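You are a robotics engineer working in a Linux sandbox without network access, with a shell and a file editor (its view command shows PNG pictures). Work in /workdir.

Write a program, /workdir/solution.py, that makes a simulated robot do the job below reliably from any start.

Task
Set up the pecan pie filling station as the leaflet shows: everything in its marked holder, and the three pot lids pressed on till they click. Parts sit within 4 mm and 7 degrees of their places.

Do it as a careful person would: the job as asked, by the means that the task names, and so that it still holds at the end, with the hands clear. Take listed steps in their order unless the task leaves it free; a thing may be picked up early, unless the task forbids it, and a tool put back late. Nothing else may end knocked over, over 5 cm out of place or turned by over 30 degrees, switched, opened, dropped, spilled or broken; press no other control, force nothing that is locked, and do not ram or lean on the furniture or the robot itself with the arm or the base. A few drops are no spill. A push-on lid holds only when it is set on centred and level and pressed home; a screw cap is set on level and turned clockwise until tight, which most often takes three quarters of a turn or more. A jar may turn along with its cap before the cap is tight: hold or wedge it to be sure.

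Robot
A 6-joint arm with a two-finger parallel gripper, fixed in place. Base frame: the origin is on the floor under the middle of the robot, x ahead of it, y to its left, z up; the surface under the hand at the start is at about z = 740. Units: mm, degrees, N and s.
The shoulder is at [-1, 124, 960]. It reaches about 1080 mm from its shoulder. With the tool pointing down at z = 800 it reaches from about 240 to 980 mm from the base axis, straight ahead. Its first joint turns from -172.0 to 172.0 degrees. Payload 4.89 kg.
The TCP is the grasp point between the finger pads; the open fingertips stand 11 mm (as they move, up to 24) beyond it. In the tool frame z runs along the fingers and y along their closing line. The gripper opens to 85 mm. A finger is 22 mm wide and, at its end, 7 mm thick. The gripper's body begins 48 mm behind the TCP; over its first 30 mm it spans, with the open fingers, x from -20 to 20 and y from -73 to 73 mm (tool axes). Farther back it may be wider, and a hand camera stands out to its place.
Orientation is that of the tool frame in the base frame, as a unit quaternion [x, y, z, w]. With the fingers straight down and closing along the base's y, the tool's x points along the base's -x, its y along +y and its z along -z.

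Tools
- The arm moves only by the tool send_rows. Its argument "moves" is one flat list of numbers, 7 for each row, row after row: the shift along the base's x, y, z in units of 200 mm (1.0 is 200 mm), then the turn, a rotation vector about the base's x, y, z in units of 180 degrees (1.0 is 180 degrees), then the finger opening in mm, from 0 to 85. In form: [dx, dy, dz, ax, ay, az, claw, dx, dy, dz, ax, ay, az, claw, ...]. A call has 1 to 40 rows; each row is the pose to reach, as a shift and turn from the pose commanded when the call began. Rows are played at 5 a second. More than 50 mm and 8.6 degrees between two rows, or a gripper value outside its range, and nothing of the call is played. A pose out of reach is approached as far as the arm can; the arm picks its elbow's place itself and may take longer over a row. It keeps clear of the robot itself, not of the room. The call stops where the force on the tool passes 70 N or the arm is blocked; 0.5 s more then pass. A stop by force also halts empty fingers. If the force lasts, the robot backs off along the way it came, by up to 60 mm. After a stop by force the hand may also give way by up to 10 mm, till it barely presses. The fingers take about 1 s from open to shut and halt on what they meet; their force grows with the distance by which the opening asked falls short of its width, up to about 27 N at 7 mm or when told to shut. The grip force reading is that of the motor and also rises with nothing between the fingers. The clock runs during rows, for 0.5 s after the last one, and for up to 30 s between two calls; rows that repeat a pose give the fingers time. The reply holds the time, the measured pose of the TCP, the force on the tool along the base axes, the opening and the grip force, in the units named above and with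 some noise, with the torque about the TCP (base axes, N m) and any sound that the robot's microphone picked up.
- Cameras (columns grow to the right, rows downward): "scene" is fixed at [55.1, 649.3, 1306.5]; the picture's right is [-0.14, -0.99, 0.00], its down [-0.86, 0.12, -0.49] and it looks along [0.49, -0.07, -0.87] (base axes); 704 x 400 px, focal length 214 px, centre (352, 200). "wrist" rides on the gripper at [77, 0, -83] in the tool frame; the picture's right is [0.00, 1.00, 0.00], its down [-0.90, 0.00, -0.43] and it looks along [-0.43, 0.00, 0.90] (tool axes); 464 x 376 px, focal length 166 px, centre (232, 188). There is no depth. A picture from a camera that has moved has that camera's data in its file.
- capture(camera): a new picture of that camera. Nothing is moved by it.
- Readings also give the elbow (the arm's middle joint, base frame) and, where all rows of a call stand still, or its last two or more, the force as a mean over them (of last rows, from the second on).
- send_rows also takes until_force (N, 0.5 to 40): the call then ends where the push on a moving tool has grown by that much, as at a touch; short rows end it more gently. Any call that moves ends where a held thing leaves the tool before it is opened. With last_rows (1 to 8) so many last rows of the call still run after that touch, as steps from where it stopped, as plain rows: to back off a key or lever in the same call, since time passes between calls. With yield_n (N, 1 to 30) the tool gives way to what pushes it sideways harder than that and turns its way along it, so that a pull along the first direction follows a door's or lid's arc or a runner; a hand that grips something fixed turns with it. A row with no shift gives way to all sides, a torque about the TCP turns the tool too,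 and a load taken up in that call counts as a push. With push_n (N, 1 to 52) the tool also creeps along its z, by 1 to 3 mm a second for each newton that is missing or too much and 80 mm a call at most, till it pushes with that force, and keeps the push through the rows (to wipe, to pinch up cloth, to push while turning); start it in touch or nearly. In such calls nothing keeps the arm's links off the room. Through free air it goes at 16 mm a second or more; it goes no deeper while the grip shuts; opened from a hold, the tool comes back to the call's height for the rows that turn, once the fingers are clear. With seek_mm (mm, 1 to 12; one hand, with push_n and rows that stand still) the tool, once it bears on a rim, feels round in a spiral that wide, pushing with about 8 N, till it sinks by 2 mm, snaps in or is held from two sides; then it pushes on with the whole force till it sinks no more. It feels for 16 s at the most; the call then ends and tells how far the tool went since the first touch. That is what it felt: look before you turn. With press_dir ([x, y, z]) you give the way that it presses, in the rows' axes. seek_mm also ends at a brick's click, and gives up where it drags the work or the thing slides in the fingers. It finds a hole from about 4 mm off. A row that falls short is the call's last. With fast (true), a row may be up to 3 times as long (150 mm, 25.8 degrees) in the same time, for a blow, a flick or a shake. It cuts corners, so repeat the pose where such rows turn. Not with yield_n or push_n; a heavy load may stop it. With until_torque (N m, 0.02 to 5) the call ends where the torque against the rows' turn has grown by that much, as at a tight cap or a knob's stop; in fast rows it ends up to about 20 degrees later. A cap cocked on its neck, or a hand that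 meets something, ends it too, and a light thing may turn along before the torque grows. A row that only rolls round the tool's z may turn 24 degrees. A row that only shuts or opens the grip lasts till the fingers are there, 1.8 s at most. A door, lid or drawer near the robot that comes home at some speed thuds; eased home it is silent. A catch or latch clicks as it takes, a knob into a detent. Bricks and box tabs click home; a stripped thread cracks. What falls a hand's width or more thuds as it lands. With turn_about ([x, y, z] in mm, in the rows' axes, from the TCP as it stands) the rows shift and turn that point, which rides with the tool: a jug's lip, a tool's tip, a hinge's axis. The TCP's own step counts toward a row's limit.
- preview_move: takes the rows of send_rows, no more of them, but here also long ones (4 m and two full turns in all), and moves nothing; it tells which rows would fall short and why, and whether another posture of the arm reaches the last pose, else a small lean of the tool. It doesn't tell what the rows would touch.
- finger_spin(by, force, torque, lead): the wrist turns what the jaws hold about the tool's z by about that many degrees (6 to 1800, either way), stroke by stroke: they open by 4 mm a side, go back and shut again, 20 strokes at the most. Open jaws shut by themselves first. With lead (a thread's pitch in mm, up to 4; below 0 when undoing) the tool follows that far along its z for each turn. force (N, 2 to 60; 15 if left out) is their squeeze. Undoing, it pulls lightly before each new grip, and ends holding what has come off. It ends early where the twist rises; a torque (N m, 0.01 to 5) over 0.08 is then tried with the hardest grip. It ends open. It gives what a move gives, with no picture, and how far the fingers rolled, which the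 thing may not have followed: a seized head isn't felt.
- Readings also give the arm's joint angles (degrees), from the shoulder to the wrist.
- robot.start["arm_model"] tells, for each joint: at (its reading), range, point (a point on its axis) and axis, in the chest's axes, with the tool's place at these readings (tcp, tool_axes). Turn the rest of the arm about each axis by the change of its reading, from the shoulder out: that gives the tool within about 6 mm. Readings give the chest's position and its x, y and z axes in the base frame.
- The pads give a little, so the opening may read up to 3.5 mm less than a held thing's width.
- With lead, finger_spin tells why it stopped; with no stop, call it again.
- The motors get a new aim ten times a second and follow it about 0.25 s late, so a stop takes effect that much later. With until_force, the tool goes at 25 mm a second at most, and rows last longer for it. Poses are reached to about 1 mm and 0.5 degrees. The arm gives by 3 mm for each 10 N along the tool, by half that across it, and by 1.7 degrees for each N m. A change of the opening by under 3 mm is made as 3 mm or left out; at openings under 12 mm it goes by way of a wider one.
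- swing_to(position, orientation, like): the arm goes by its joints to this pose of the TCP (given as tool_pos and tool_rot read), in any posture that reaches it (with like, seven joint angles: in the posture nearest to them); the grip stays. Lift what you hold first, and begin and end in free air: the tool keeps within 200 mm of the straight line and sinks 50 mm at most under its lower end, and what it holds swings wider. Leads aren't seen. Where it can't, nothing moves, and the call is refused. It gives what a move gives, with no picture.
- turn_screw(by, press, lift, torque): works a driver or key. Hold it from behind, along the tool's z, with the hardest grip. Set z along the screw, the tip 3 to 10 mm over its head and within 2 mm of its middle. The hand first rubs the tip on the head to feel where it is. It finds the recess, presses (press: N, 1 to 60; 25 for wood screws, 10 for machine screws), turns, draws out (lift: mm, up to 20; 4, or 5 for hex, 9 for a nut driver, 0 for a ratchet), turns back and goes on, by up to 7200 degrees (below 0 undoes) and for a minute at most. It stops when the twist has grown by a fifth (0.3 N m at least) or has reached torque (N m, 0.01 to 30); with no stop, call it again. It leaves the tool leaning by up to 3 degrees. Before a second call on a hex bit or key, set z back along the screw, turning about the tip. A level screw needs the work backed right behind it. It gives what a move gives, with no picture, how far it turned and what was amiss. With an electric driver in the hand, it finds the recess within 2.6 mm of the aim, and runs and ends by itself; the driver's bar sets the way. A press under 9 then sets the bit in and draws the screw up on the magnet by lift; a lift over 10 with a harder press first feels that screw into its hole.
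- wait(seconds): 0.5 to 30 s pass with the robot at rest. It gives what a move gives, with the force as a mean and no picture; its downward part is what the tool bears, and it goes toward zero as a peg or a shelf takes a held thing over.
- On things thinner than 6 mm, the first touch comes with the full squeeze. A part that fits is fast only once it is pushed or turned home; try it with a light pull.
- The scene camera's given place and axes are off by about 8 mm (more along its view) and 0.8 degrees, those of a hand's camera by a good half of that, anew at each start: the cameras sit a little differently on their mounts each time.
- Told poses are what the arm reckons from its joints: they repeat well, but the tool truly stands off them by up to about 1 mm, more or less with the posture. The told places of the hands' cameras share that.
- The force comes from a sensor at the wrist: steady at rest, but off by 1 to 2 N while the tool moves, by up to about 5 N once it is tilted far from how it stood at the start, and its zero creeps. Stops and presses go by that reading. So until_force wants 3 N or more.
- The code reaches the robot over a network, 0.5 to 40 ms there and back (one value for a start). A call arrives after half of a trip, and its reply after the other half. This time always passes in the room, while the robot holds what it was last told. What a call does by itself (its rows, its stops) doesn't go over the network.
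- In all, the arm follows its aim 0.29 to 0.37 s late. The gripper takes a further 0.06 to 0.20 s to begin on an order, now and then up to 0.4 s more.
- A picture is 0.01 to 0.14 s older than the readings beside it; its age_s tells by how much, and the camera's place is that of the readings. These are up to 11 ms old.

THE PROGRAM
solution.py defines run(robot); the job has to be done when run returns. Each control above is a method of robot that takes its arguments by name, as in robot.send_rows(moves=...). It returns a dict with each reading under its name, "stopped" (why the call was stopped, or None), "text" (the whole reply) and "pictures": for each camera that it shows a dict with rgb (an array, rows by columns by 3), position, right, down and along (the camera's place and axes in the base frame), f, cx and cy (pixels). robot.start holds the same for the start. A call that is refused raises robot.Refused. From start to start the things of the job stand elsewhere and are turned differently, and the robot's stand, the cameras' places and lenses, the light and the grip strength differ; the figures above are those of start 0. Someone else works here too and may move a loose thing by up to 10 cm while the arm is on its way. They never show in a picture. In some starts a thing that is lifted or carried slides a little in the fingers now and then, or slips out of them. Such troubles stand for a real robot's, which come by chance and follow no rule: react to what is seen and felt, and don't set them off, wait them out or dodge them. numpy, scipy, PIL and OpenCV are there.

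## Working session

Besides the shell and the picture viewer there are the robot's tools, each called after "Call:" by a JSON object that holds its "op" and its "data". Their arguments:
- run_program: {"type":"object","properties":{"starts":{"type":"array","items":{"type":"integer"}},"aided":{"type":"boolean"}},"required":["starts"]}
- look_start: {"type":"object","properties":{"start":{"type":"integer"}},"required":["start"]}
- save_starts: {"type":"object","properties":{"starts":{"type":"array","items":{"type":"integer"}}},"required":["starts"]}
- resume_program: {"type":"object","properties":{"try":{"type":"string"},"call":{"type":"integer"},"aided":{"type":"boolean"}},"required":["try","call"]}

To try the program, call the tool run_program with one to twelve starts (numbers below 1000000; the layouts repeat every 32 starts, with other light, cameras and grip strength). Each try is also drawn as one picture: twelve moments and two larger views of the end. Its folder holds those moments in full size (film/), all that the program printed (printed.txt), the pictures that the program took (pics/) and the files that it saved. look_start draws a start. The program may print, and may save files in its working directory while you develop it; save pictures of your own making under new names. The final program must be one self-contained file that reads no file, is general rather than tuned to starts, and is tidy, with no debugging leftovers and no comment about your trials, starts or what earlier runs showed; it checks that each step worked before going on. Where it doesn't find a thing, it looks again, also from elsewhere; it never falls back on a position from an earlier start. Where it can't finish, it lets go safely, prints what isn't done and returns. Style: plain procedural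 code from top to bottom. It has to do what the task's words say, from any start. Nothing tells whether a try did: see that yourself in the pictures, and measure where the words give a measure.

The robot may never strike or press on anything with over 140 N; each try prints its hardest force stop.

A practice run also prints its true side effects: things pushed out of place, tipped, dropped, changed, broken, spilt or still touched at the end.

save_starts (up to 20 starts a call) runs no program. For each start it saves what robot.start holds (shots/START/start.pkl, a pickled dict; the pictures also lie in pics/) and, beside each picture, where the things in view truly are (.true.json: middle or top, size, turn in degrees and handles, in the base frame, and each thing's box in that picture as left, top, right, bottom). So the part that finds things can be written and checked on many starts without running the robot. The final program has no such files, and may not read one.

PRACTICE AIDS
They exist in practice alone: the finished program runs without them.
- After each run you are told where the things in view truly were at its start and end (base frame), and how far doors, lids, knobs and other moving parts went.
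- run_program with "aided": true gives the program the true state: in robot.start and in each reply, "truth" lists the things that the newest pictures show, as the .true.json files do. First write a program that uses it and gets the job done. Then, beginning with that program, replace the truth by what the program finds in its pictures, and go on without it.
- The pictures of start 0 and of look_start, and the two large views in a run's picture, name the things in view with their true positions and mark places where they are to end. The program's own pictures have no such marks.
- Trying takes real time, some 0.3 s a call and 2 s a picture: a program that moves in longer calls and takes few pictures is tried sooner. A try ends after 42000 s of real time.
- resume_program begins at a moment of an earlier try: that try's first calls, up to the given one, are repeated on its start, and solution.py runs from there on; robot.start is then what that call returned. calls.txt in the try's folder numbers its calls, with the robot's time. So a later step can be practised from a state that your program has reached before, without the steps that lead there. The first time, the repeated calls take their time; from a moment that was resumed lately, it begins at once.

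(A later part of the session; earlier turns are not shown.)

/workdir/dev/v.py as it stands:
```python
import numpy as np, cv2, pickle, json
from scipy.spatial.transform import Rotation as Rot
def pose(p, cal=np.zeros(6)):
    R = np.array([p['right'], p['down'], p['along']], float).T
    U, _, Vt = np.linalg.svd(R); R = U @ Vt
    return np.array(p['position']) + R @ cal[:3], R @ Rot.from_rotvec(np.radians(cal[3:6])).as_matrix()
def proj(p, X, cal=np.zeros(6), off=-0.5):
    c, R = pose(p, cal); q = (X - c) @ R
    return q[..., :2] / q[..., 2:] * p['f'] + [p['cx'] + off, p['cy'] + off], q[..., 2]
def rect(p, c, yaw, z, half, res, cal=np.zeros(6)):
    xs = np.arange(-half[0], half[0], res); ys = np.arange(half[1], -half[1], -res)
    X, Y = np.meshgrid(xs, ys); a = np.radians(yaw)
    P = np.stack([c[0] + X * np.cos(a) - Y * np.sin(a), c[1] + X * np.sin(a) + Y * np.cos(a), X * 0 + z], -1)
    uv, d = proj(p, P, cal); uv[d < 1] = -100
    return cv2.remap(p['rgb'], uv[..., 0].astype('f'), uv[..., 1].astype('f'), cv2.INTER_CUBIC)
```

View /workdir/view/a.png

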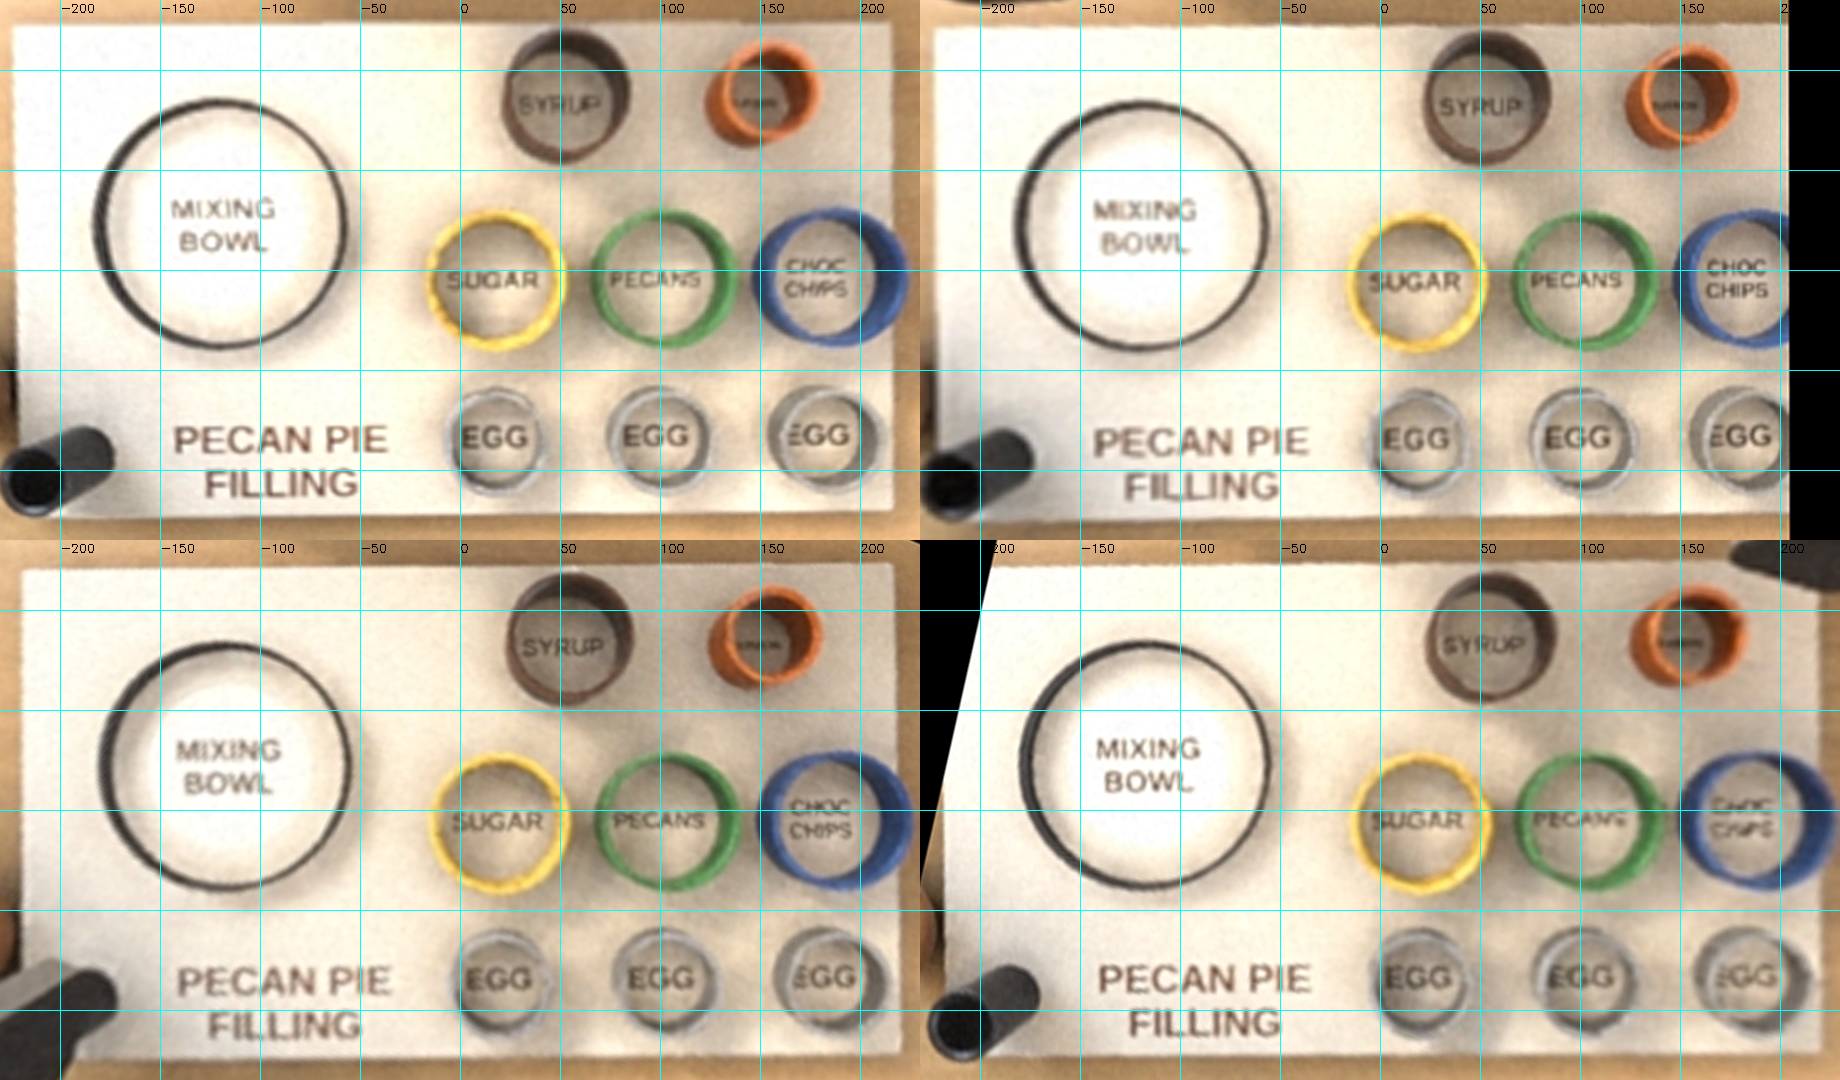

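```bash
cd /workdir && cat > dev/trayfit.py <<'E'
import sys; sys.path.insert(0,'dev')
from v import *
from scipy.optimize import least_squares
from scipy.ndimage import map_coordinates, gaussian_filter1d
L=pickle.load(open('runs/006_start20/log.pkl','rb'))
V=[r['pictures']['wrist'] for t,r in L if t=='tray']
# x,y,ri,ro,h
G={'bowl':[-114,21,56,60,8],'sugar':[16,-5,28.5,32,18],'pecan':[94,-5,28.5,32,18],'choc':[172,-5,28.5,32,18],'syrup':[48,80,25,28.5,22],'bourbon':[142,80,18,22,22],
'e1':[16,-80,20,24,16],'e2':[94,-80,20,24,16],'e3':[172,-80,20,24,16],'tube':[-180,-88,11,15,40]}
names=list(G)
x=np.r_[np.zeros(6),1,0,0,0, 620,-48,-90,746,210,118, np.concatenate([G[n] for n in names])].astype(float)
x[2]=8
def P(p,X,x):
    c,R=pose(p,x[:6]); q=(X-c)@R; n=q[...,:2]/q[...,2:]
    r2=(n**2).sum(-1,keepdims=True)
    return n*(1+x[7]*r2/(1+0.0*r2))*p['f']*x[6]+[p['cx']-.5+x[8],p['cy']-.5+x[9]]
def W(x,l):
    a=np.radians(x[12]); return np.stack([x[10]+l[:,0]*np.cos(a)-l[:,1]*np.sin(a),x[11]+l[:,0]*np.sin(a)+l[:,1]*np.cos(a),x[13]+l[:,2]],-1)
def pts(x,s):
    k,phi,inner,top=s[:,0].astype(int),s[:,1],s[:,2],s[:,3]
    g=x[16:].reshape(-1,5)[np.maximum(k,0)]
    r=np.where(inner>0,g[:,2],g[:,3])
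    l=np.stack([g[:,0]+r*np.cos(phi),g[:,1]+r*np.sin(phi),top*g[:,4]],-1)
    e=k<0
    l[e]=np.stack([s[e,1]*x[14],s[e,2]*x[15],s[e,3]],-1)
    return W(x,l)
def grip(uv):
    u=np.abs(uv[:,0]-232); v=uv[:,1]
    return (v>215)&(u>55)&(v>215+(u-100)*0.45)|(v>325)
def samples(p,x):
    c,_=pose(p,x[:6]); a=np.radians(x[12]); d=c-[x[10],x[11],x[13]]; cl=np.array([d[0]*np.cos(a)+d[1]*np.sin(a),-d[0]*np.sin(a)+d[1]*np.cos(a),d[2]])
    S=[];S2=[];sg=[]
    for k,g in enumerate(x[16:].reshape(-1,5)):
        for phi in np.arange(0,2*np.pi,4/g[3]):
            n=np.array([np.cos(phi),np.sin(phi)]); s=(cl[:2]-g[:2])@n
            if s>g[3]: S.append([k,phi,0,0])
            else: S.append([k,phi,0,1])
            sg.append(1)
            if k==9: continue
            if s>g[2]: S.append([k,phi,1,1]); zz=g[4]
            else: S.append([k,phi,1,0]); zz=0
            sg.append(-1)
            q=g[:2]+g[2]*n; t=((g[4]-zz)-zz)/(cl[2]-zz); q2=q+(cl[:2]-q)*t
            if np.linalg.norm(q2-g[:2])>g[2]+.01: S.pop(); sg.pop()
    S=np.array(S); S2=S.copy(); S2[:,1]+=.01; sg=np.array(sg,float)
    E=[];E2=[]
    for t in np.arange(-.95,.96,.04):
        E+=[[-1,t,-1,0],[-1,1,t,0],[-1,-t,1,0],[-1,-1,-t,0]]; E2+=[[-1,t+.01,-1,0],[-1,1,t+.01,0],[-1,-t-.01,1,0],[-1,-1,-t-.01,0]]
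    return np.r_[S,E],np.r_[S2,E2],np.r_[sg,np.ones(len(E))]
def measure(p,x,w):
    S,S2,sg=samples(p,x); uv=P(p,pts(x,S),x); t=P(p,pts(x,S2),x)-uv; t/=np.linalg.norm(t,axis=1)[:,None]
    n=np.stack([-t[:,1],t[:,0]],-1)*sg[:,None]
    o=np.arange(-w-1,w+1.01,.25); q=uv[:,None]+o[None,:,None]*n[:,None]
    img=p['rgb'].astype('f').min(2)
    prof=sum(map_coordinates(img,[q[...,1]+k*t[:,None,1],q[...,0]+k*t[:,None,0]],order=1) for k in(-1,0,1))/3
    g=gaussian_filter1d(prof,2,axis=1,order=1)*4*np.where(S[:,0]<0,-1,1)[:,None]
    g[:,:4]=0;g[:,-4:]=0
    j=g.argmax(1); m=g.max(1); i=np.arange(len(j)); j=np.clip(j,1,len(o)-2)
    dj=(g[i,j-1]-g[i,j+1])/(2*(g[i,j-1]-2*g[i,j]+g[i,j+1])-1e-9)
    ok=(m>10)&(j>4)&(j<len(o)-5)&(uv>5).all(1)&(uv<[458,370]).all(1)&~grip(uv)
    return S[ok],(uv+(o[j]+dj*.25)[:,None]*n)[ok],n[ok]
def solve(x,free,w,fs):
    M=[measure(p,x,w) for p in V]
    def f(y):
        z=x.copy(); z[free]=y
        return np.concatenate([((P(p,pts(z,S),z)-m)*n).sum(1) for p,(S,m,n) in zip(V,M)])
    r=least_squares(f,x[free],loss='cauchy',f_scale=fs,x_scale='jac',max_nfev=15); x=x.copy(); x[free]=r.x
    print(len(r.fun),'med',np.median(np.abs(r.fun)).round(3),x[:16].round(3))
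    return x,M
np.set_printoptions(suppress=True,linewidth=200)
base=[0,1,2,3,4,5,6,7,10,11,13]
for w,fs in((6,2),(5,1.5),(4,1)): x,M=solve(x,base,w,fs)
allp=base+[12]+list(range(16,len(x)))
allp.remove(16+9*5+2)
for w,fs in((3,1),(2.5,.6),(2,.4),(1.5,.3)): x,M=solve(x,allp,w,fs)
for n,g in zip(names,x[16:].reshape(-1,5)): print(n,g.round(2))
x2,M=solve(x,allp+[8,9,14,15],1.5,.3)
np.save('dev/tray.npy',x)
ims=[]
for k in(0,6,8,11):
    p=V[k]; im=cv2.resize(p['rgb'],None,fx=2,fy=2); S,_,_=samples(p,x)
    for u in P(p,pts(x,S),x):
        if np.abs(u).max()<2000: cv2.circle(im,(int(u[0]*2+1),int(u[1]*2+1)),1,(255,0,255),-1)
    ims.append(im[:560])
cv2.imwrite('view/a.png',np.vstack([np.hstack(ims[:2]),np.hstack(ims[2:])])[...,::-1])
E
time python3 dev/trayfit.py
```

```text
10216 med 0.868 [  1.075   4.021   6.578   0.939  -0.431   0.055   0.99    0.007   0.      0.    620.426 -48.417 -90.    752.329 210.    118.   ]
10113 med 0.816 [  1.165   4.044   5.944   0.936  -0.448   0.056   0.992   0.008   0.      0.    620.366 -48.445 -90.    752.787 210.    118.   ]
9892 med 0.773 [  1.077   4.02    5.722   0.906  -0.432   0.063   0.991   0.009   0.      0.    620.312 -48.515 -90.    753.209 210.    118.   ]
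9392 med 0.249 [  0.192   1.782   8.233   0.647  -0.22   -0.111   0.994   0.003   0.      0.    620.446 -46.73  -89.496 752.29  210.    118.   ]
9784 med 0.248 [  0.254   1.748   8.145   0.651  -0.223  -0.124   0.995   0.003   0.      0.    620.419 -46.657 -89.469 752.084 210.    118.   ]
9541 med 0.231 [  0.239   1.61    8.087   0.635  -0.221  -0.118   0.996   0.003   0.      0.    620.42  -46.654 -89.475 751.87  210.    118.   ]
9204 med 0.216 [  0.251   1.593   8.091   0.638  -0.226  -0.106   0.996   0.003   0.      0.    620.419 -46.655 -89.491 751.723 210.    118.   ]
bowl [-110.2    21.94   56.16   58.78    7.49]
sugar [18.64 -5.51 26.63 30.41 13.66]
pecan [95.45 -5.39 28.17 31.26 17.97]
choc [173.16  -5.34  28.53  31.01  16.39]
syrup [50.28 78.19 25.25 28.05 21.81]
bourbon [140.78  78.33  18.19  20.96  21.87]
e1 [ 17.76 -79.11  22.16  22.55  11.99]
e2 [ 93.97 -79.16  22.7   21.93  13.98]
e3 [171.6  -79.9   22.32  22.7   12.22]
tube [-178.59  -88.58   11.     14.75   35.43]
9171 med 0.184 [ -0.088   0.834   8.742   0.468  -0.232  -0.079   0.999   0.001  -0.185   0.289 620.324 -46.596 -89.516 751.781 209.022 117.152]
real	0m14.047s
user	0m24.541s
sys	0m0.209s
```

View /workdir/view/a.png

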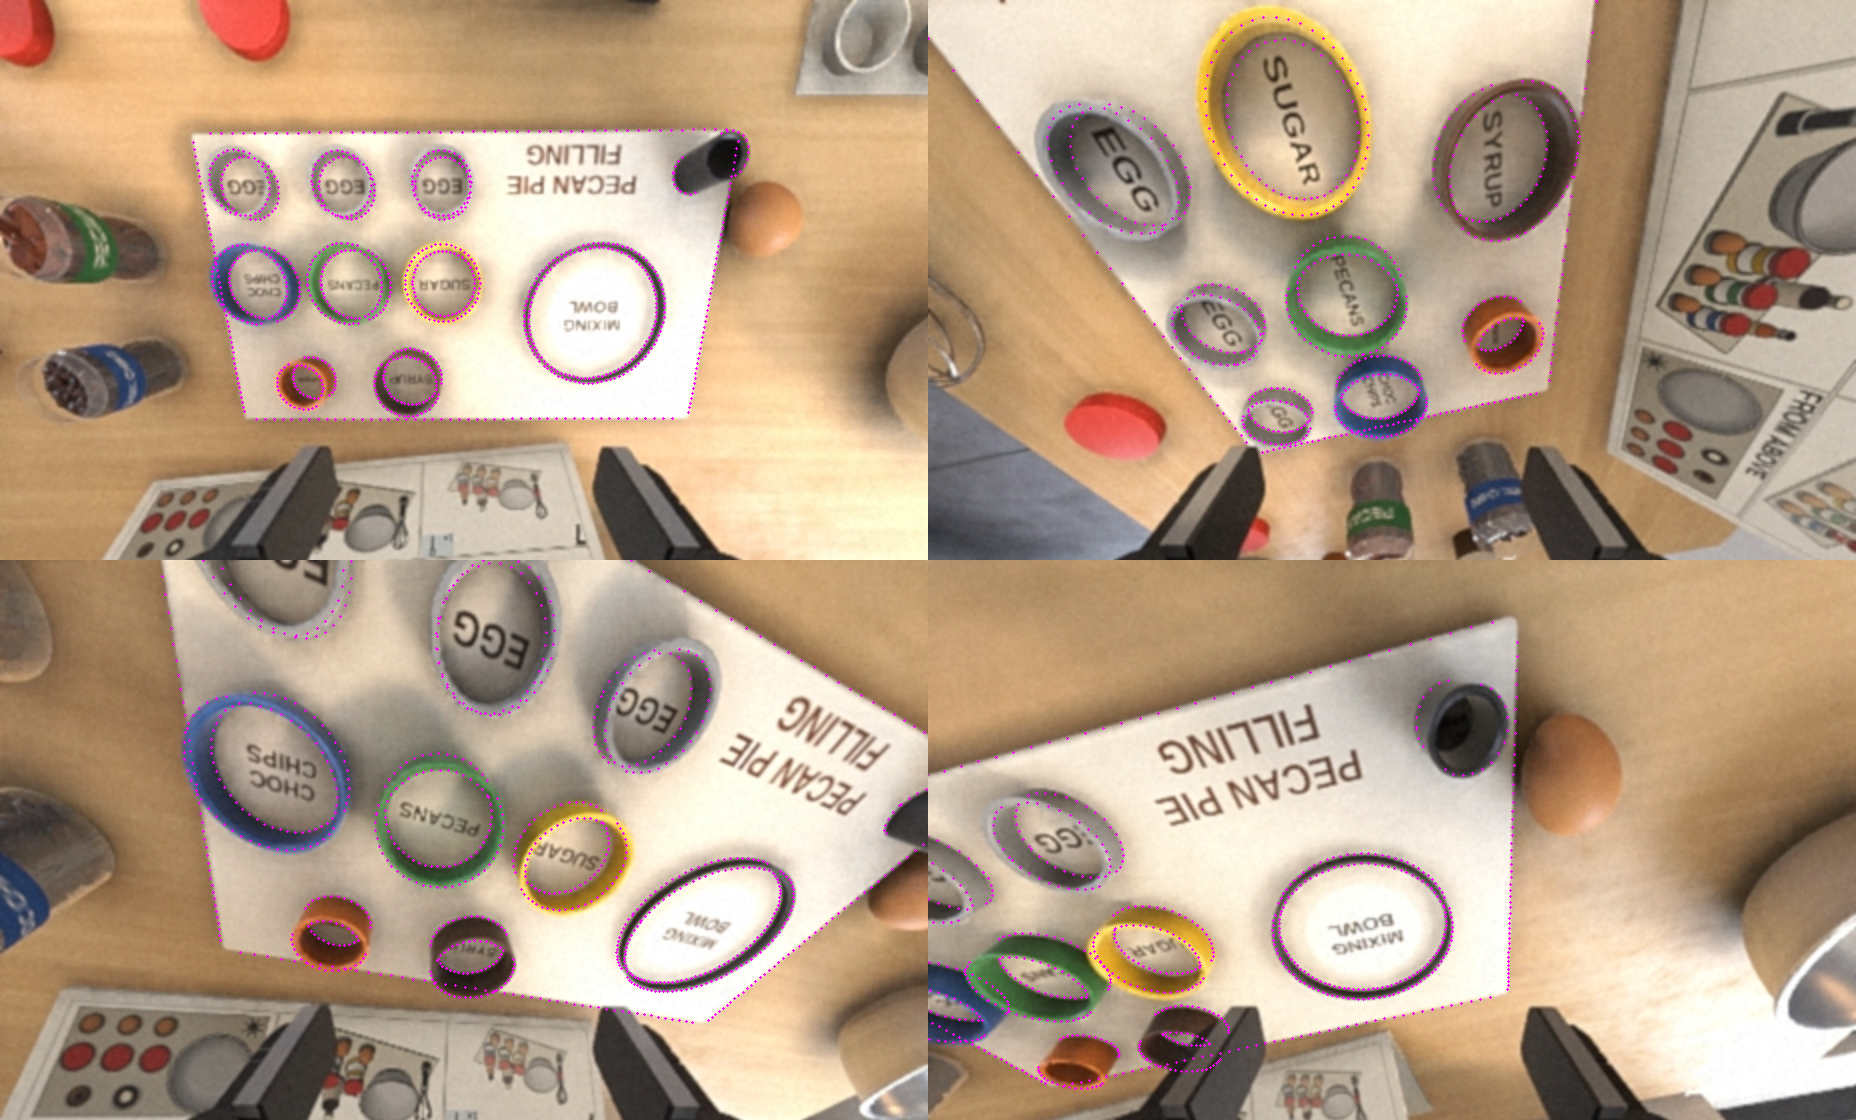

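```bash
cd /workdir && cat > dev/sor.py <<'E'
import sys; sys.path.insert(0,'dev')
from v import *
from scipy.optimize import least_squares
from scipy.ndimage import map_coordinates, gaussian_filter1d
np.set_printoptions(suppress=True,linewidth=200)
def contour(prof, cam, step=2.):
    """(t, phi) of outline samples"""
    prof=np.array(prof,float); d=np.diff(prof,axis=0); ln=np.hypot(*d.T); nr,nz=d[:,1]/ln,-d[:,0]/ln
    rho=np.hypot(cam[0],cam[1])+1e-6; p0=np.arctan2(cam[1],cam[0])
    k=(prof[:-1,0]-nz*(cam[2]-prof[:-1,1])/np.where(np.abs(nr)<1e-6,1e-6,nr))/rho
    ph=np.arccos(np.clip(k,-1,1)); out=[]
    for i in range(len(d)):
        if abs(k[i])<1:
            n=max(1,int(ln[i]/step)); out+=[(i+(j+.5)/n,ph[i],1,0) for j in range(n)]
        if i+1<len(d):
            n=int(abs(ph[i+1]-ph[i])*prof[i+1,0]/step+.5); out+=[(i+1,ph[i]+(ph[i+1]-ph[i])*(j+.5)/n,0,np.sign(ph[i+1]-ph[i])) for j in range(n)]
    o=np.array(out); a=o.copy(); b=o.copy(); a[:,1]=p0+o[:,1]; b[:,1]=p0-o[:,1]; b[:,2]*=-1
    return np.r_[a,b]
def xyz(prof,t,phi):
    prof=np.array(prof,float); i=np.arange(len(prof)); r=np.interp(t,i,prof[:,0]); z=np.interp(t,i,prof[:,1])
    return np.stack([r*np.cos(phi),r*np.sin(phi),z],-1)
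def lab(p):
    if 'lab' not in p: p['lab']=cv2.cvtColor(p['rgb'].astype('f')/255,cv2.COLOR_RGB2Lab)
    return p['lab']
def grip(uv):
    u=np.abs(uv[:,0]-232); v=uv[:,1]
    return (v>215)&(u>55)&(v>215+(u-100)*0.45)|(v>325)
def edge(p,uv,t,w,wt=(.5,1,1),thr=1.5):
    n=np.stack([-t[:,1],t[:,0]],-1)
    o=np.arange(-w-1,w+1.01,.25); q=uv[:,None]+o[None,:,None]*n[:,None]
    im=lab(p)*np.array(wt,'f')
    prof=sum(cv2.remap(im,(q[...,0]+k*t[:,None,0]).astype('f'),(q[...,1]+k*t[:,None,1]).astype('f'),cv2.INTER_CUBIC) for k in(-1,0,1))/3
    g=np.linalg.norm(gaussian_filter1d(prof,2.5,axis=1,order=1)*4,axis=2)
    g[:,:4]=0;g[:,-4:]=0
    j=g.argmax(1); m=g.max(1); i=np.arange(len(j)); j=np.clip(j,1,len(o)-2)
    dj=(g[i,j-1]-g[i,j+1])/(2*(g[i,j-1]-2*g[i,j]+g[i,j+1])-1e-9)
    ok=(m>thr)&(j>4)&(j<len(o)-5)&(uv>5).all(1)&(uv<[458,370]).all(1)&~grip(uv)
    return ok,uv+(o[j]+dj*.25)[:,None]*n,n
E
cat > dev/trayfit2.py <<'E'
exec(open('dev/trayfit.py').read().split("np.set_printoptions")[0])
from sor import edge
x=np.load('dev/tray.npy'); x[6]=1; x[7]=0; x[13]=752
g=x[16:].reshape(-1,5); g[1,2:]=g[3,2:]=g[2,2:]=[28.3,31.2,18]; g[6:9,2:]=[20,23,14]; g[9,4]=34
old=samples
def samples(p,x):
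    S,S2,sg=old(p,x); c,_=pose(p,x[:6]); a=np.radians(x[12]); d=c-[x[10],x[11],x[13]]; cl=np.array([d[0]*np.cos(a)+d[1]*np.sin(a),-d[0]*np.sin(a)+d[1]*np.cos(a)])
    e=S[:,0]<0
    near=e&(((np.abs(S[:,1])==1)&(S[:,1]*cl[0]>210))|((np.abs(S[:,2])==1)&(S[:,2]*cl[1]>118)))
    S=S[~near];S2=S2[~near];sg=sg[~near]
    ph=np.arange(0,6.28,.2); T=np.stack([ph*0+9,ph,ph*0+1,ph*0+1],-1); T2=T.copy(); T2[:,1]+=.01
    return np.r_[S,T],np.r_[S2,T2],np.r_[sg,ph*0+1]
def measure(p,x,w):
    S,S2,sg=samples(p,x); uv=P(p,pts(x,S),x); t=P(p,pts(x,S2),x)-uv; t/=np.linalg.norm(t,axis=1)[:,None]
    ok,m,n=edge(p,uv,t,w,(.35,1,1))
    return S[ok],m[ok],n[ok]
allp=[0,1,2,3,4,5,10,11,12,14,15]+list(range(16,len(x)))
for w,fs in((3,1),(2.5,.6),(2,.4),(1.5,.3),(1.5,.3)): x,M=solve(x,allp,w,fs)
for n,g in zip(names,x[16:].reshape(-1,5)): print(n,g.round(2))
x2,M=solve(x,allp+[6,7,8,9,13],1.5,.3)
np.save('dev/tray2.npy',x)
for p,(S,m,n) in zip(V,M):
    def f(y):
        z=x.copy(); z[[10,11,12,13]]+=y; return ((P(p,pts(z,S),z)-m)*n).sum(1)
    print(least_squares(f,np.zeros(4),loss='cauchy',f_scale=.3).x.round(2))
E
python3 dev/trayfit2.py
```

```text
10374 med 0.27 [ -0.052   0.909   8.669   0.551  -0.166  -0.129   1.      0.      0.      0.    620.168 -46.638 -89.461 752.    209.294 117.273]
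10323 med 0.228 [ -0.045   0.754   8.775   0.535  -0.181  -0.1     1.      0.      0.      0.    620.206 -46.647 -89.488 752.    209.101 117.195]
10266 med 0.202 [ -0.086   0.578   8.862   0.515  -0.18   -0.089   1.      0.      0.      0.    620.244 -46.673 -89.505 752.    208.949 117.14 ]
10425 med 0.187 [ -0.107   0.429   8.928   0.496  -0.177  -0.09    1.      0.      0.      0.    620.28  -46.682 -89.506 752.    208.846 117.117]
10437 med 0.187 [ -0.109   0.411   8.93    0.493  -0.178  -0.087   1.      0.      0.      0.    620.287 -46.685 -89.51  752.    208.838 117.113]
bowl [-109.88   21.91   55.75   58.67    5.96]
sugar [18.18 -5.04 27.95 31.58 16.98]
pecan [95.23 -5.11 28.13 31.15 17.37]
choc [172.2   -5.16  28.26  31.2   17.26]
syrup [50.14 77.97 24.93 28.06 20.32]
bourbon [140.44  78.14  17.96  21.06  21.08]
e1 [ 18.11 -80.12  20.39  24.08   8.25]
e2 [ 95.02 -80.04  20.59  24.09   5.45]
e3 [172.02 -80.08  20.72  24.02  13.58]
tube [-177.97  -88.08   11.85   15.2    33.71]
10455 med 0.183 [ -0.242   0.233   8.849   0.357  -0.204  -0.075   1.002  -0.001  -0.171   0.429 620.254 -46.713 -89.53  751.621 208.779 117.048]
[-0.01 -0.17  0.    0.18]
[0.3  0.19 0.04 0.12]
[-0.03 -0.31 -0.01 -0.12]
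[-0.    0.04 -0.06  0.26]
[-0.   -0.06 -0.   -0.  ]
[-0.03 -0.19 -0.03  0.26]
[-0.23  0.05  0.03 -0.3 ]
[ 0.16  0.09 -0.03 -0.06]
[-0.34  0.21  0.07 -0.09]
[ 0.05  0.13  0.01 -0.32]
[-0.22  0.48 -0.08 -0.46]
[ 0.12  0.1   0.02 -0.13]
[-0.05 -0.07 -0.    0.19]
```

```bash
cd /workdir && cat > dev/side.py <<'E'
from sor import *
L=pickle.load(open('runs/006_start20/log.pkl','rb')); cal=np.load('dev/tray2.npy')[:6]
T=json.load(open('shots/20/pics/000_scene.true.json'))['things']
V=[r['pictures']['wrist'] for t,r in L]
def axis(x):
    return np.array([0,0,1.])
def side(p,c,ax,rr,zr,res=.25):
    C,_=pose(p,cal); d=C-c; u=np.cross(ax,d); u/=np.linalg.norm(u)
    X,Z=np.meshgrid(np.arange(-rr,rr,res),np.arange(zr[1],zr[0],-res))
    uv,_=proj(p,c+X[...,None]*u+Z[...,None]*ax,cal)
    im=cv2.remap(p['rgb'],uv[...,0].astype('f'),uv[...,1].astype('f'),cv2.INTER_CUBIC)
    for z in range(0,int(zr[1]),10): y=int((zr[1]-z)/res); cv2.line(im,(0,y),(12,y),(0,255,255)); cv2.putText(im,str(z),(12,y+4),0,.35,(0,0,255)); cv2.line(im,(int(rr/res)-3,y),(int(rr/res)+3,y),(0,255,255))
    return im
def best(c,n,ax=np.array([0,0,1.])):
    s=[]
    for i,p in enumerate(V):
        C,_=pose(p,cal); d=C-c; uv,z=proj(p,np.array([c-ax*40,c+ax*50]),cal)
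        if (z>0).all() and (uv>25).all() and (uv<[440,350]).all() and not grip(uv).any(): s.append((np.linalg.norm(np.cross(ax,d))/np.linalg.norm(d)**1.5,i))
    return [i for _,i in sorted(s)[::-1][:n]]
if __name__=='__main__':
  ims=[]
  for x in T:
    if any(k in x['name'] for k in('bottle','sugar','pecan')):
        c=np.array(x['centre'])+[0,1,0]
        b=best(c,2); print(x['name'],b)
        for i in b: ims.append(side(V[i],np.array([c[0],c[1],740]),np.array([0,0,1.]),30 if 'bourb' in x['name'] else 40,(-25,150),.3))
  a=np.hstack(ims)
  x=[x for x in T if 'bowl' in x['name']][0]; c=np.array(x['centre']); b=best(c,3); print(b)
  ims=[side(V[i],np.array([c[0],c[1],740]),np.array([0,0,1.]),100,(-30,110),.3) for i in b]
  b=np.hstack(ims); w=max(a.shape[1],b.shape[1])
  cv2.imwrite('view/a.png',np.vstack([np.pad(k,((0,0),(0,w-k.shape[1]),(0,0))) for k in(a,b)])[...,::-1])
E
python3 dev/side.py
```

```text
sugar pot [40, 42]
pecan pot [42, 10]
corn syrup bottle [40, 34]
bourbon bottle [26, 34]
[24, 14, 18]
```

View /workdir/view/a.png

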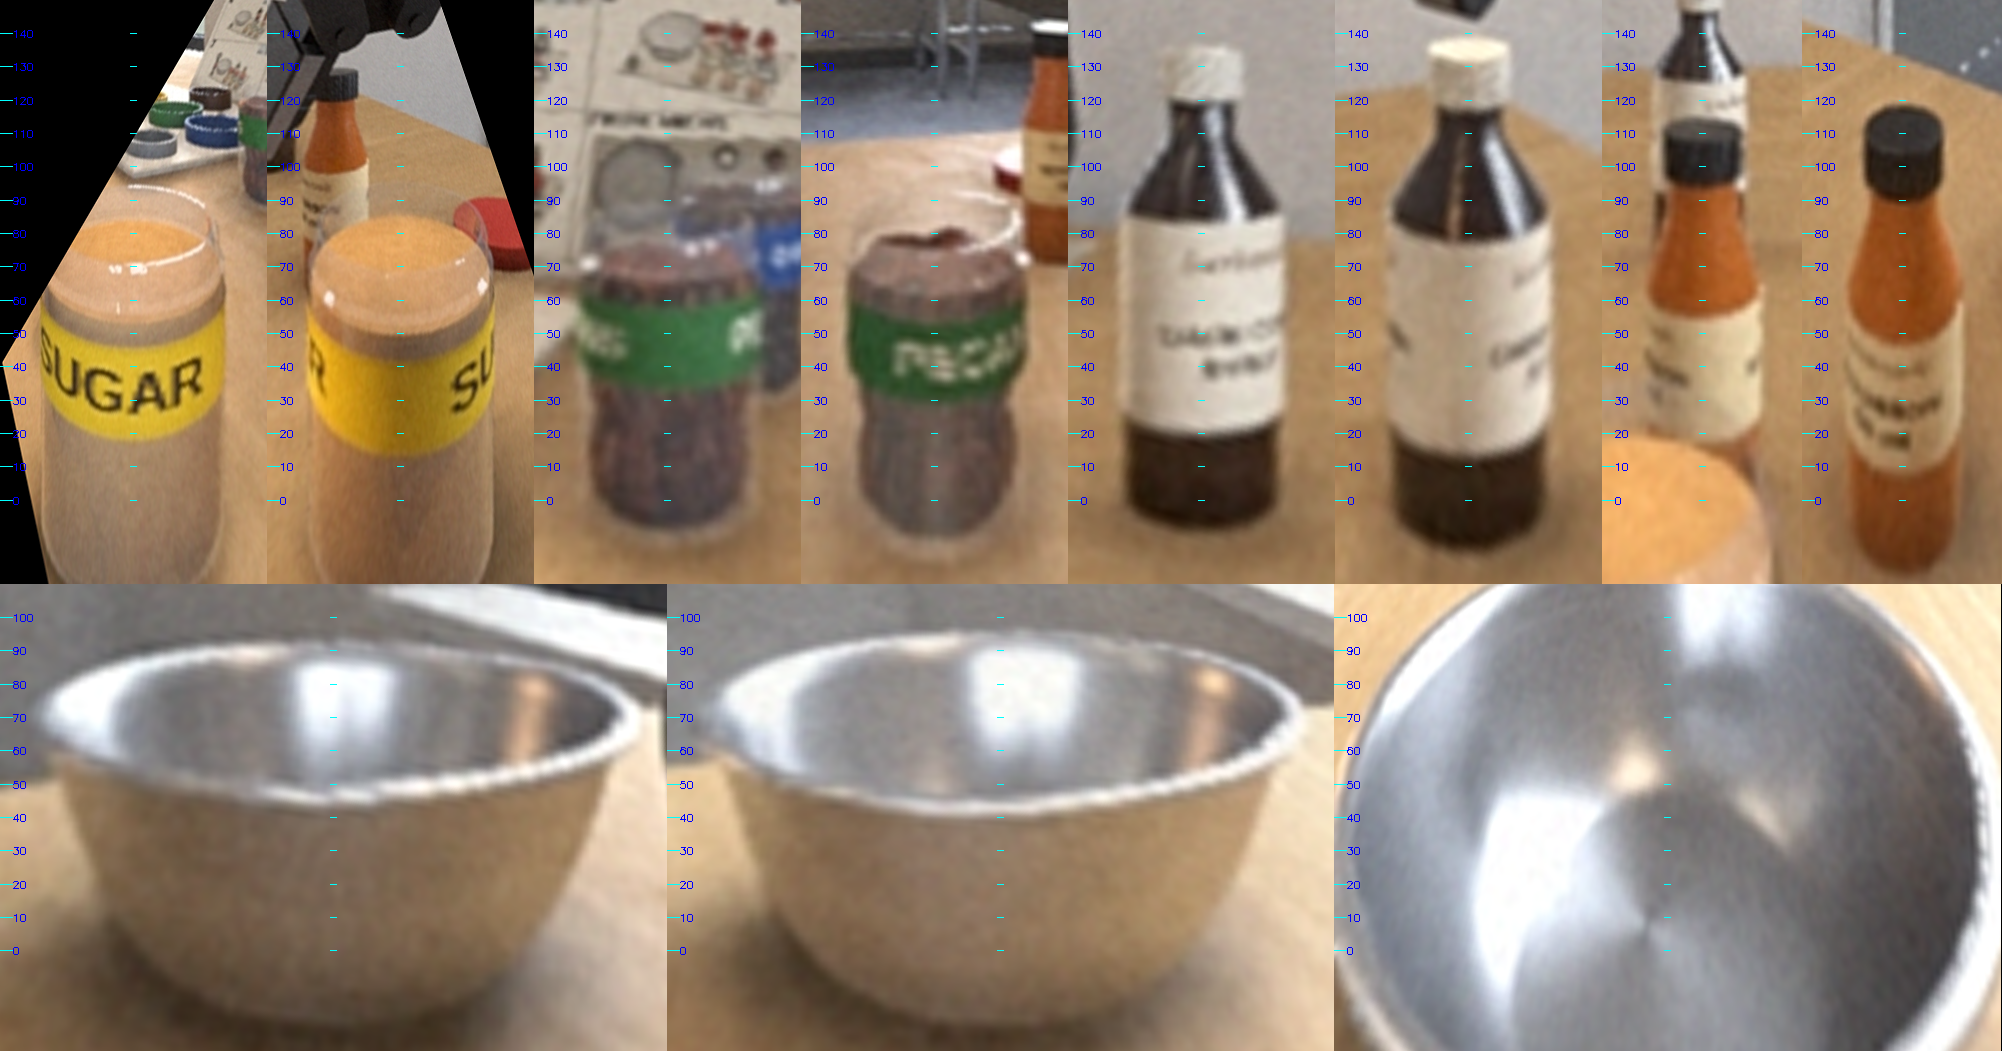

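```bash
cd /workdir && cat > dev/pf.py <<'E'
from side import *
def frame(az,el):
    return Rot.from_euler('ZY',[az,el],degrees=True).as_matrix()
def fit(model,par,poses,free_pose,views,ws=(4,3,2,1.5,1.5),tag=''):
    keys=list(par); x=np.r_[[par[k] for k in keys],np.concatenate(poses)].astype(float); n=len(keys); x0=x.copy()
    free=list(range(n))+[n+5*i+j for i in range(len(poses)) for j in free_pose]
    def world(x,i,S):
        prof,marks=model(dict(zip(keys,x[:n]))); q=x[n+5*i:n+5*i+5]
        l=xyz(prof,S[:,0],S[:,1]); m=S[:,0]<0
        if m.any():
            mk=np.array(marks)[(-S[m,0]-1).astype(int)]; l[m]=np.stack([mk[:,0]*np.cos(S[m,1]),mk[:,0]*np.sin(S[m,1]),mk[:,1]],-1)
        return q[:3]+l@frame(q[3],q[4]).T
    for w in ws:
        M=[]
        prof,marks=model(dict(zip(keys,x[:n])))
        for i in range(len(poses)):
            q=x[n+5*i:n+5*i+5]
            for vi in views[i]:
                p=V[vi]; C,_=pose(p,cal); cl=(C-q[:3])@frame(q[3],q[4])
                S=contour(prof,cl); S2=S.copy(); S2[:,0]+=S[:,2]*.01; S2[:,1]+=S[:,3]*.01
                for k,(r,z,al) in enumerate(marks):
                    ph=np.arange(0,6.28,2/r); ph=ph[(cl[0]*np.cos(ph)+cl[1]*np.sin(ph)>r+.15*np.hypot(*cl[:2]))|(al>0)]
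                    A=np.stack([ph*0-k-1,ph,ph*0,ph*0],-1); B=A.copy(); B[:,1]+=.01; S=np.r_[S,A]; S2=np.r_[S2,B]
                X=world(x,i,S); 
                l=(X-q[:3])@frame(q[3],q[4]); d=cl-l; d/=np.linalg.norm(d,axis=1)[:,None]; Q=l[:,None]+d[:,None]*np.arange(2,120,2)[None,:,None]
                pr=np.array(prof); hid=(np.hypot(Q[...,0],Q[...,1])<np.interp(Q[...,2],pr[1:-1,1]+np.arange(len(pr)-2)*1e-4,pr[1:-1,0],left=0,right=0)-.7).any(1)
                uv,z=proj(p,X,cal); t=proj(p,world(x,i,S2),cal)[0]-uv; t/=np.linalg.norm(t,axis=1)[:,None]+1e-12
                ok,m,nn=edge(p,uv,t,w); ok&=~hid&(z>0)
                M.append((i,vi,S[ok],m[ok],nn[ok]))
        def f(y):
            z=x.copy(); z[free]=y
            return np.concatenate([((proj(V[vi],world(z,i,S),cal)[0]-m)*nn).sum(1) for i,vi,S,m,nn in M]+[(z[:n]-x0[:n])*.1])
        r=least_squares(f,x[free],loss='cauchy',f_scale=w/4,max_nfev=12); x[free]=r.x
    print(tag,len(r.fun),np.median(np.abs(r.fun)).round(2),{k:float(v.round(1)) for k,v in zip(keys,x)}); print(x[n:].reshape(-1,5).round(1))
    ims=[]
    for i,vi,S,m,nn in M[:5]:
        uv=proj(V[vi],world(x,i,S),cal)[0]; c=(uv.max(0)+uv.min(0))/2; s=260/(np.ptp(uv,axis=0).max()+10)
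        im=cv2.warpAffine(V[vi]['rgb'],np.array([[s,0,140-s*c[0]],[0,s,140-s*c[1]]]),(280,280),flags=cv2.INTER_CUBIC)
        for u in (uv-c)*s+140: cv2.circle(im,(int(round(u[0])),int(round(u[1]))),1,(0,255,255),-1)
        ims.append(im)
    while len(ims)<5: ims.append(ims[0]*0)
    return np.hstack(ims)
def near(c,n=6):
    s=[]
    for i,p in enumerate(V):
        C,_=pose(p,cal); uv,z=proj(p,np.array([c]),cal)
        if (z>0).all() and (uv>25).all() and (uv<[440,350]).all() and not grip(uv).any(): s.append((z[0]*.5+np.linalg.norm(C-c)*.5,i))
    return [i for _,i in sorted(s)[:n]]
def G(name): return [x for x in T if name in x['name']]
def up(xs): return [[x['centre'][0],x['centre'][1]+1,740,0,0] for x in xs],[0,1],[near(np.array(x['centre'])) for x in xs]
out=[]
out.append(fit(lambda p:([(0,0),(p['r0'],0),(p['r'],p['z0']),(p['r'],p['z1']),(p['rn'],p['z2']),(p['rn'],p['h']),(0,p['h'])],[(p['rl'],p['l0'],0),(p['rl'],p['l1'],0),(p['rn'],p['h'],1)]),
  dict(r0=25,r=27,z0=3,z1=70,z2=75,rn=25,h=84,l0=38,l1=64,rl=27),*up(G('n pot')+G('r pot')+G('p pot')),tag='pot'))
bot=lambda p:([(0,0),(p['r0'],0),(p['r'],2),(p['r'],p['z1']),(p['r2'],p['z2']),(p['rn'],p['z3']),(p['rn'],p['zc']),(p['rc'],p['zc']),(p['rc'],p['h']),(0,p['h'])],[(p['r'],p['l0'],0),(p['r'],p['l1'],0),(p['rc'],p['zc'],0)])
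out.append(fit(bot,dict(r0=23,r=24,z1=88,r2=19,z2=98,rn=10.5,z3=114,zc=121,rc=12,h=135,l0=28,l1=85),*up(G('syrup')),tag='syrup'))
out.append(fit(bot,dict(r0=16,r=17,z1=66,r2=14.5,z2=78,rn=10,z3=92,zc=98,rc=12,h=112,l0=22,l1=62),*up(G('bourb')),tag='bourbon'))
out.append(fit(lambda p:([(0,0),(p['r'],0),(p['r'],p['z1']),(p['r1'],p['h']),(0,p['h'])],[]),dict(r=29.5,z1=13,r1=29,h=14),*up(G('lid')),tag='lid'))
out.append(fit(lambda p:([(0,0),(p['r0'],0),(p['r1'],10),(p['r2'],25),(p['r3'],45),(p['r4'],71),(p['r'],p['zr']),(p['r']-1.5,p['h']),(0,p['h'])],[]),dict(r0=45,r1=57,r2=66,r3=73,r4=80,r=84.5,zr=73.5,h=76),*up(G('bowl')),tag='bowl'))
A=np.linspace(0,np.pi,17)
def egg(p):
    s=-np.cos(A); return np.c_[p['r']*np.sin(A)*(1+p['a']/100*s+p['b']/100*s*s),p['l']*s],[]
E=G('brown')
out.append(fit(egg,dict(r=21.5,l=28.5,a=-10,b=0),[[x['centre'][0],x['centre'][1]+1,x['centre'][2],az,x['tilt']] for x,az in zip(E,(-171-90,169-90,-52-90+0))],[0,1,2,3,4],[near(np.array(x['centre'])) for x in E],ws=(6,5,4,3,2,1.5,1.5),tag='egg'))
out.append(fit(lambda p:([(0,p['z0']),(p['r0'],p['z0']),(p['r'],p['z0']+3),(p['r1'],p['z1']-3),(p['r2'],p['z1']),(p['rf'],p['z1']),(p['rf'],p['z2']),(0,p['z2'])],[]),dict(z0=-113,r0=8,r=10,r1=10,z1=-15,r2=8,rf=7,z2=-3),[[405,-22,759,-94,86]],[0,1,2,3,4],[near(np.array([405,40,755]))],ws=(6,5,4,3,2,1.5,1.5),tag='whisk'))
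cv2.imwrite('view/a.png',np.vstack(out)[...,::-1])
E
python3 dev/pf.py
```

```text
pot 4060 0.32 {'r0': 25.0, 'r': 27.0, 'z0': 1.7, 'z1': 65.9, 'z2': 76.9, 'rn': 23.4, 'h': 85.1, 'l0': 44.2, 'l1': 66.5, 'rl': 27.2}
[[ 588.6 -329.4  740.     0.     0. ]
 [ 398.9 -467.9  740.     0.     0. ]
 [ 688.8 -333.5  740.     0.     0. ]]
syrup 1460 0.25 {'r0': 21.6, 'r': 24.1, 'z1': 86.2, 'r2': 18.3, 'z2': 95.1, 'rn': 10.2, 'z3': 109.2, 'zc': 121.0, 'rc': 12.2, 'h': 135.1, 'l0': 29.3, 'l1': 87.8}
[[ 670.  -499.4  740.     0.     0. ]]
bourbon 964 0.23 {'r0': 14.7, 'r': 16.8, 'z1': 64.6, 'r2': 12.9, 'z2': 77.7, 'rn': 11.6, 'z3': 81.5, 'zc': 98.7, 'rc': 11.6, 'h': 111.5, 'l0': 29.4, 'l1': 64.5}
[[ 496.4 -489.2  740.     0.     0. ]]
lid 1939 0.23 {'r': 28.1, 'z1': 27.1, 'r1': 28.5, 'h': 13.8}
[[ 425.  -204.6  740.     0.     0. ]
 [ 473.5 -588.7  740.     0.     0. ]
 [ 429.1 -379.2  740.     0.     0. ]]
bowl 1332 0.25 {'r0': 43.3, 'r1': 57.3, 'r2': 67.2, 'r3': 76.0, 'r4': 78.1, 'r': 83.2, 'zr': 77.2, 'h': 78.1}
[[683.3 394.1 740.    0.    0. ]]
egg 1322 0.19 {'r': 21.1, 'l': 28.4, 'a': -13.4, 'b': 2.2}
[[ 352.8  391.5  759.8 -258.7   97.6]
 [ 409.   533.3  759.7   81.7   99.3]
 [ 565.2  185.5  760.2 -161.7  104.8]]
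whisk 761 0.21 {'z0': -112.2, 'r0': 8.4, 'r': 10.6, 'r1': 10.6, 'z1': -18.4, 'r2': 10.6, 'rf': 5.4, 'z2': -1.7}
[[405.6 -21.5 760.1 -93.9  85.3]]
```

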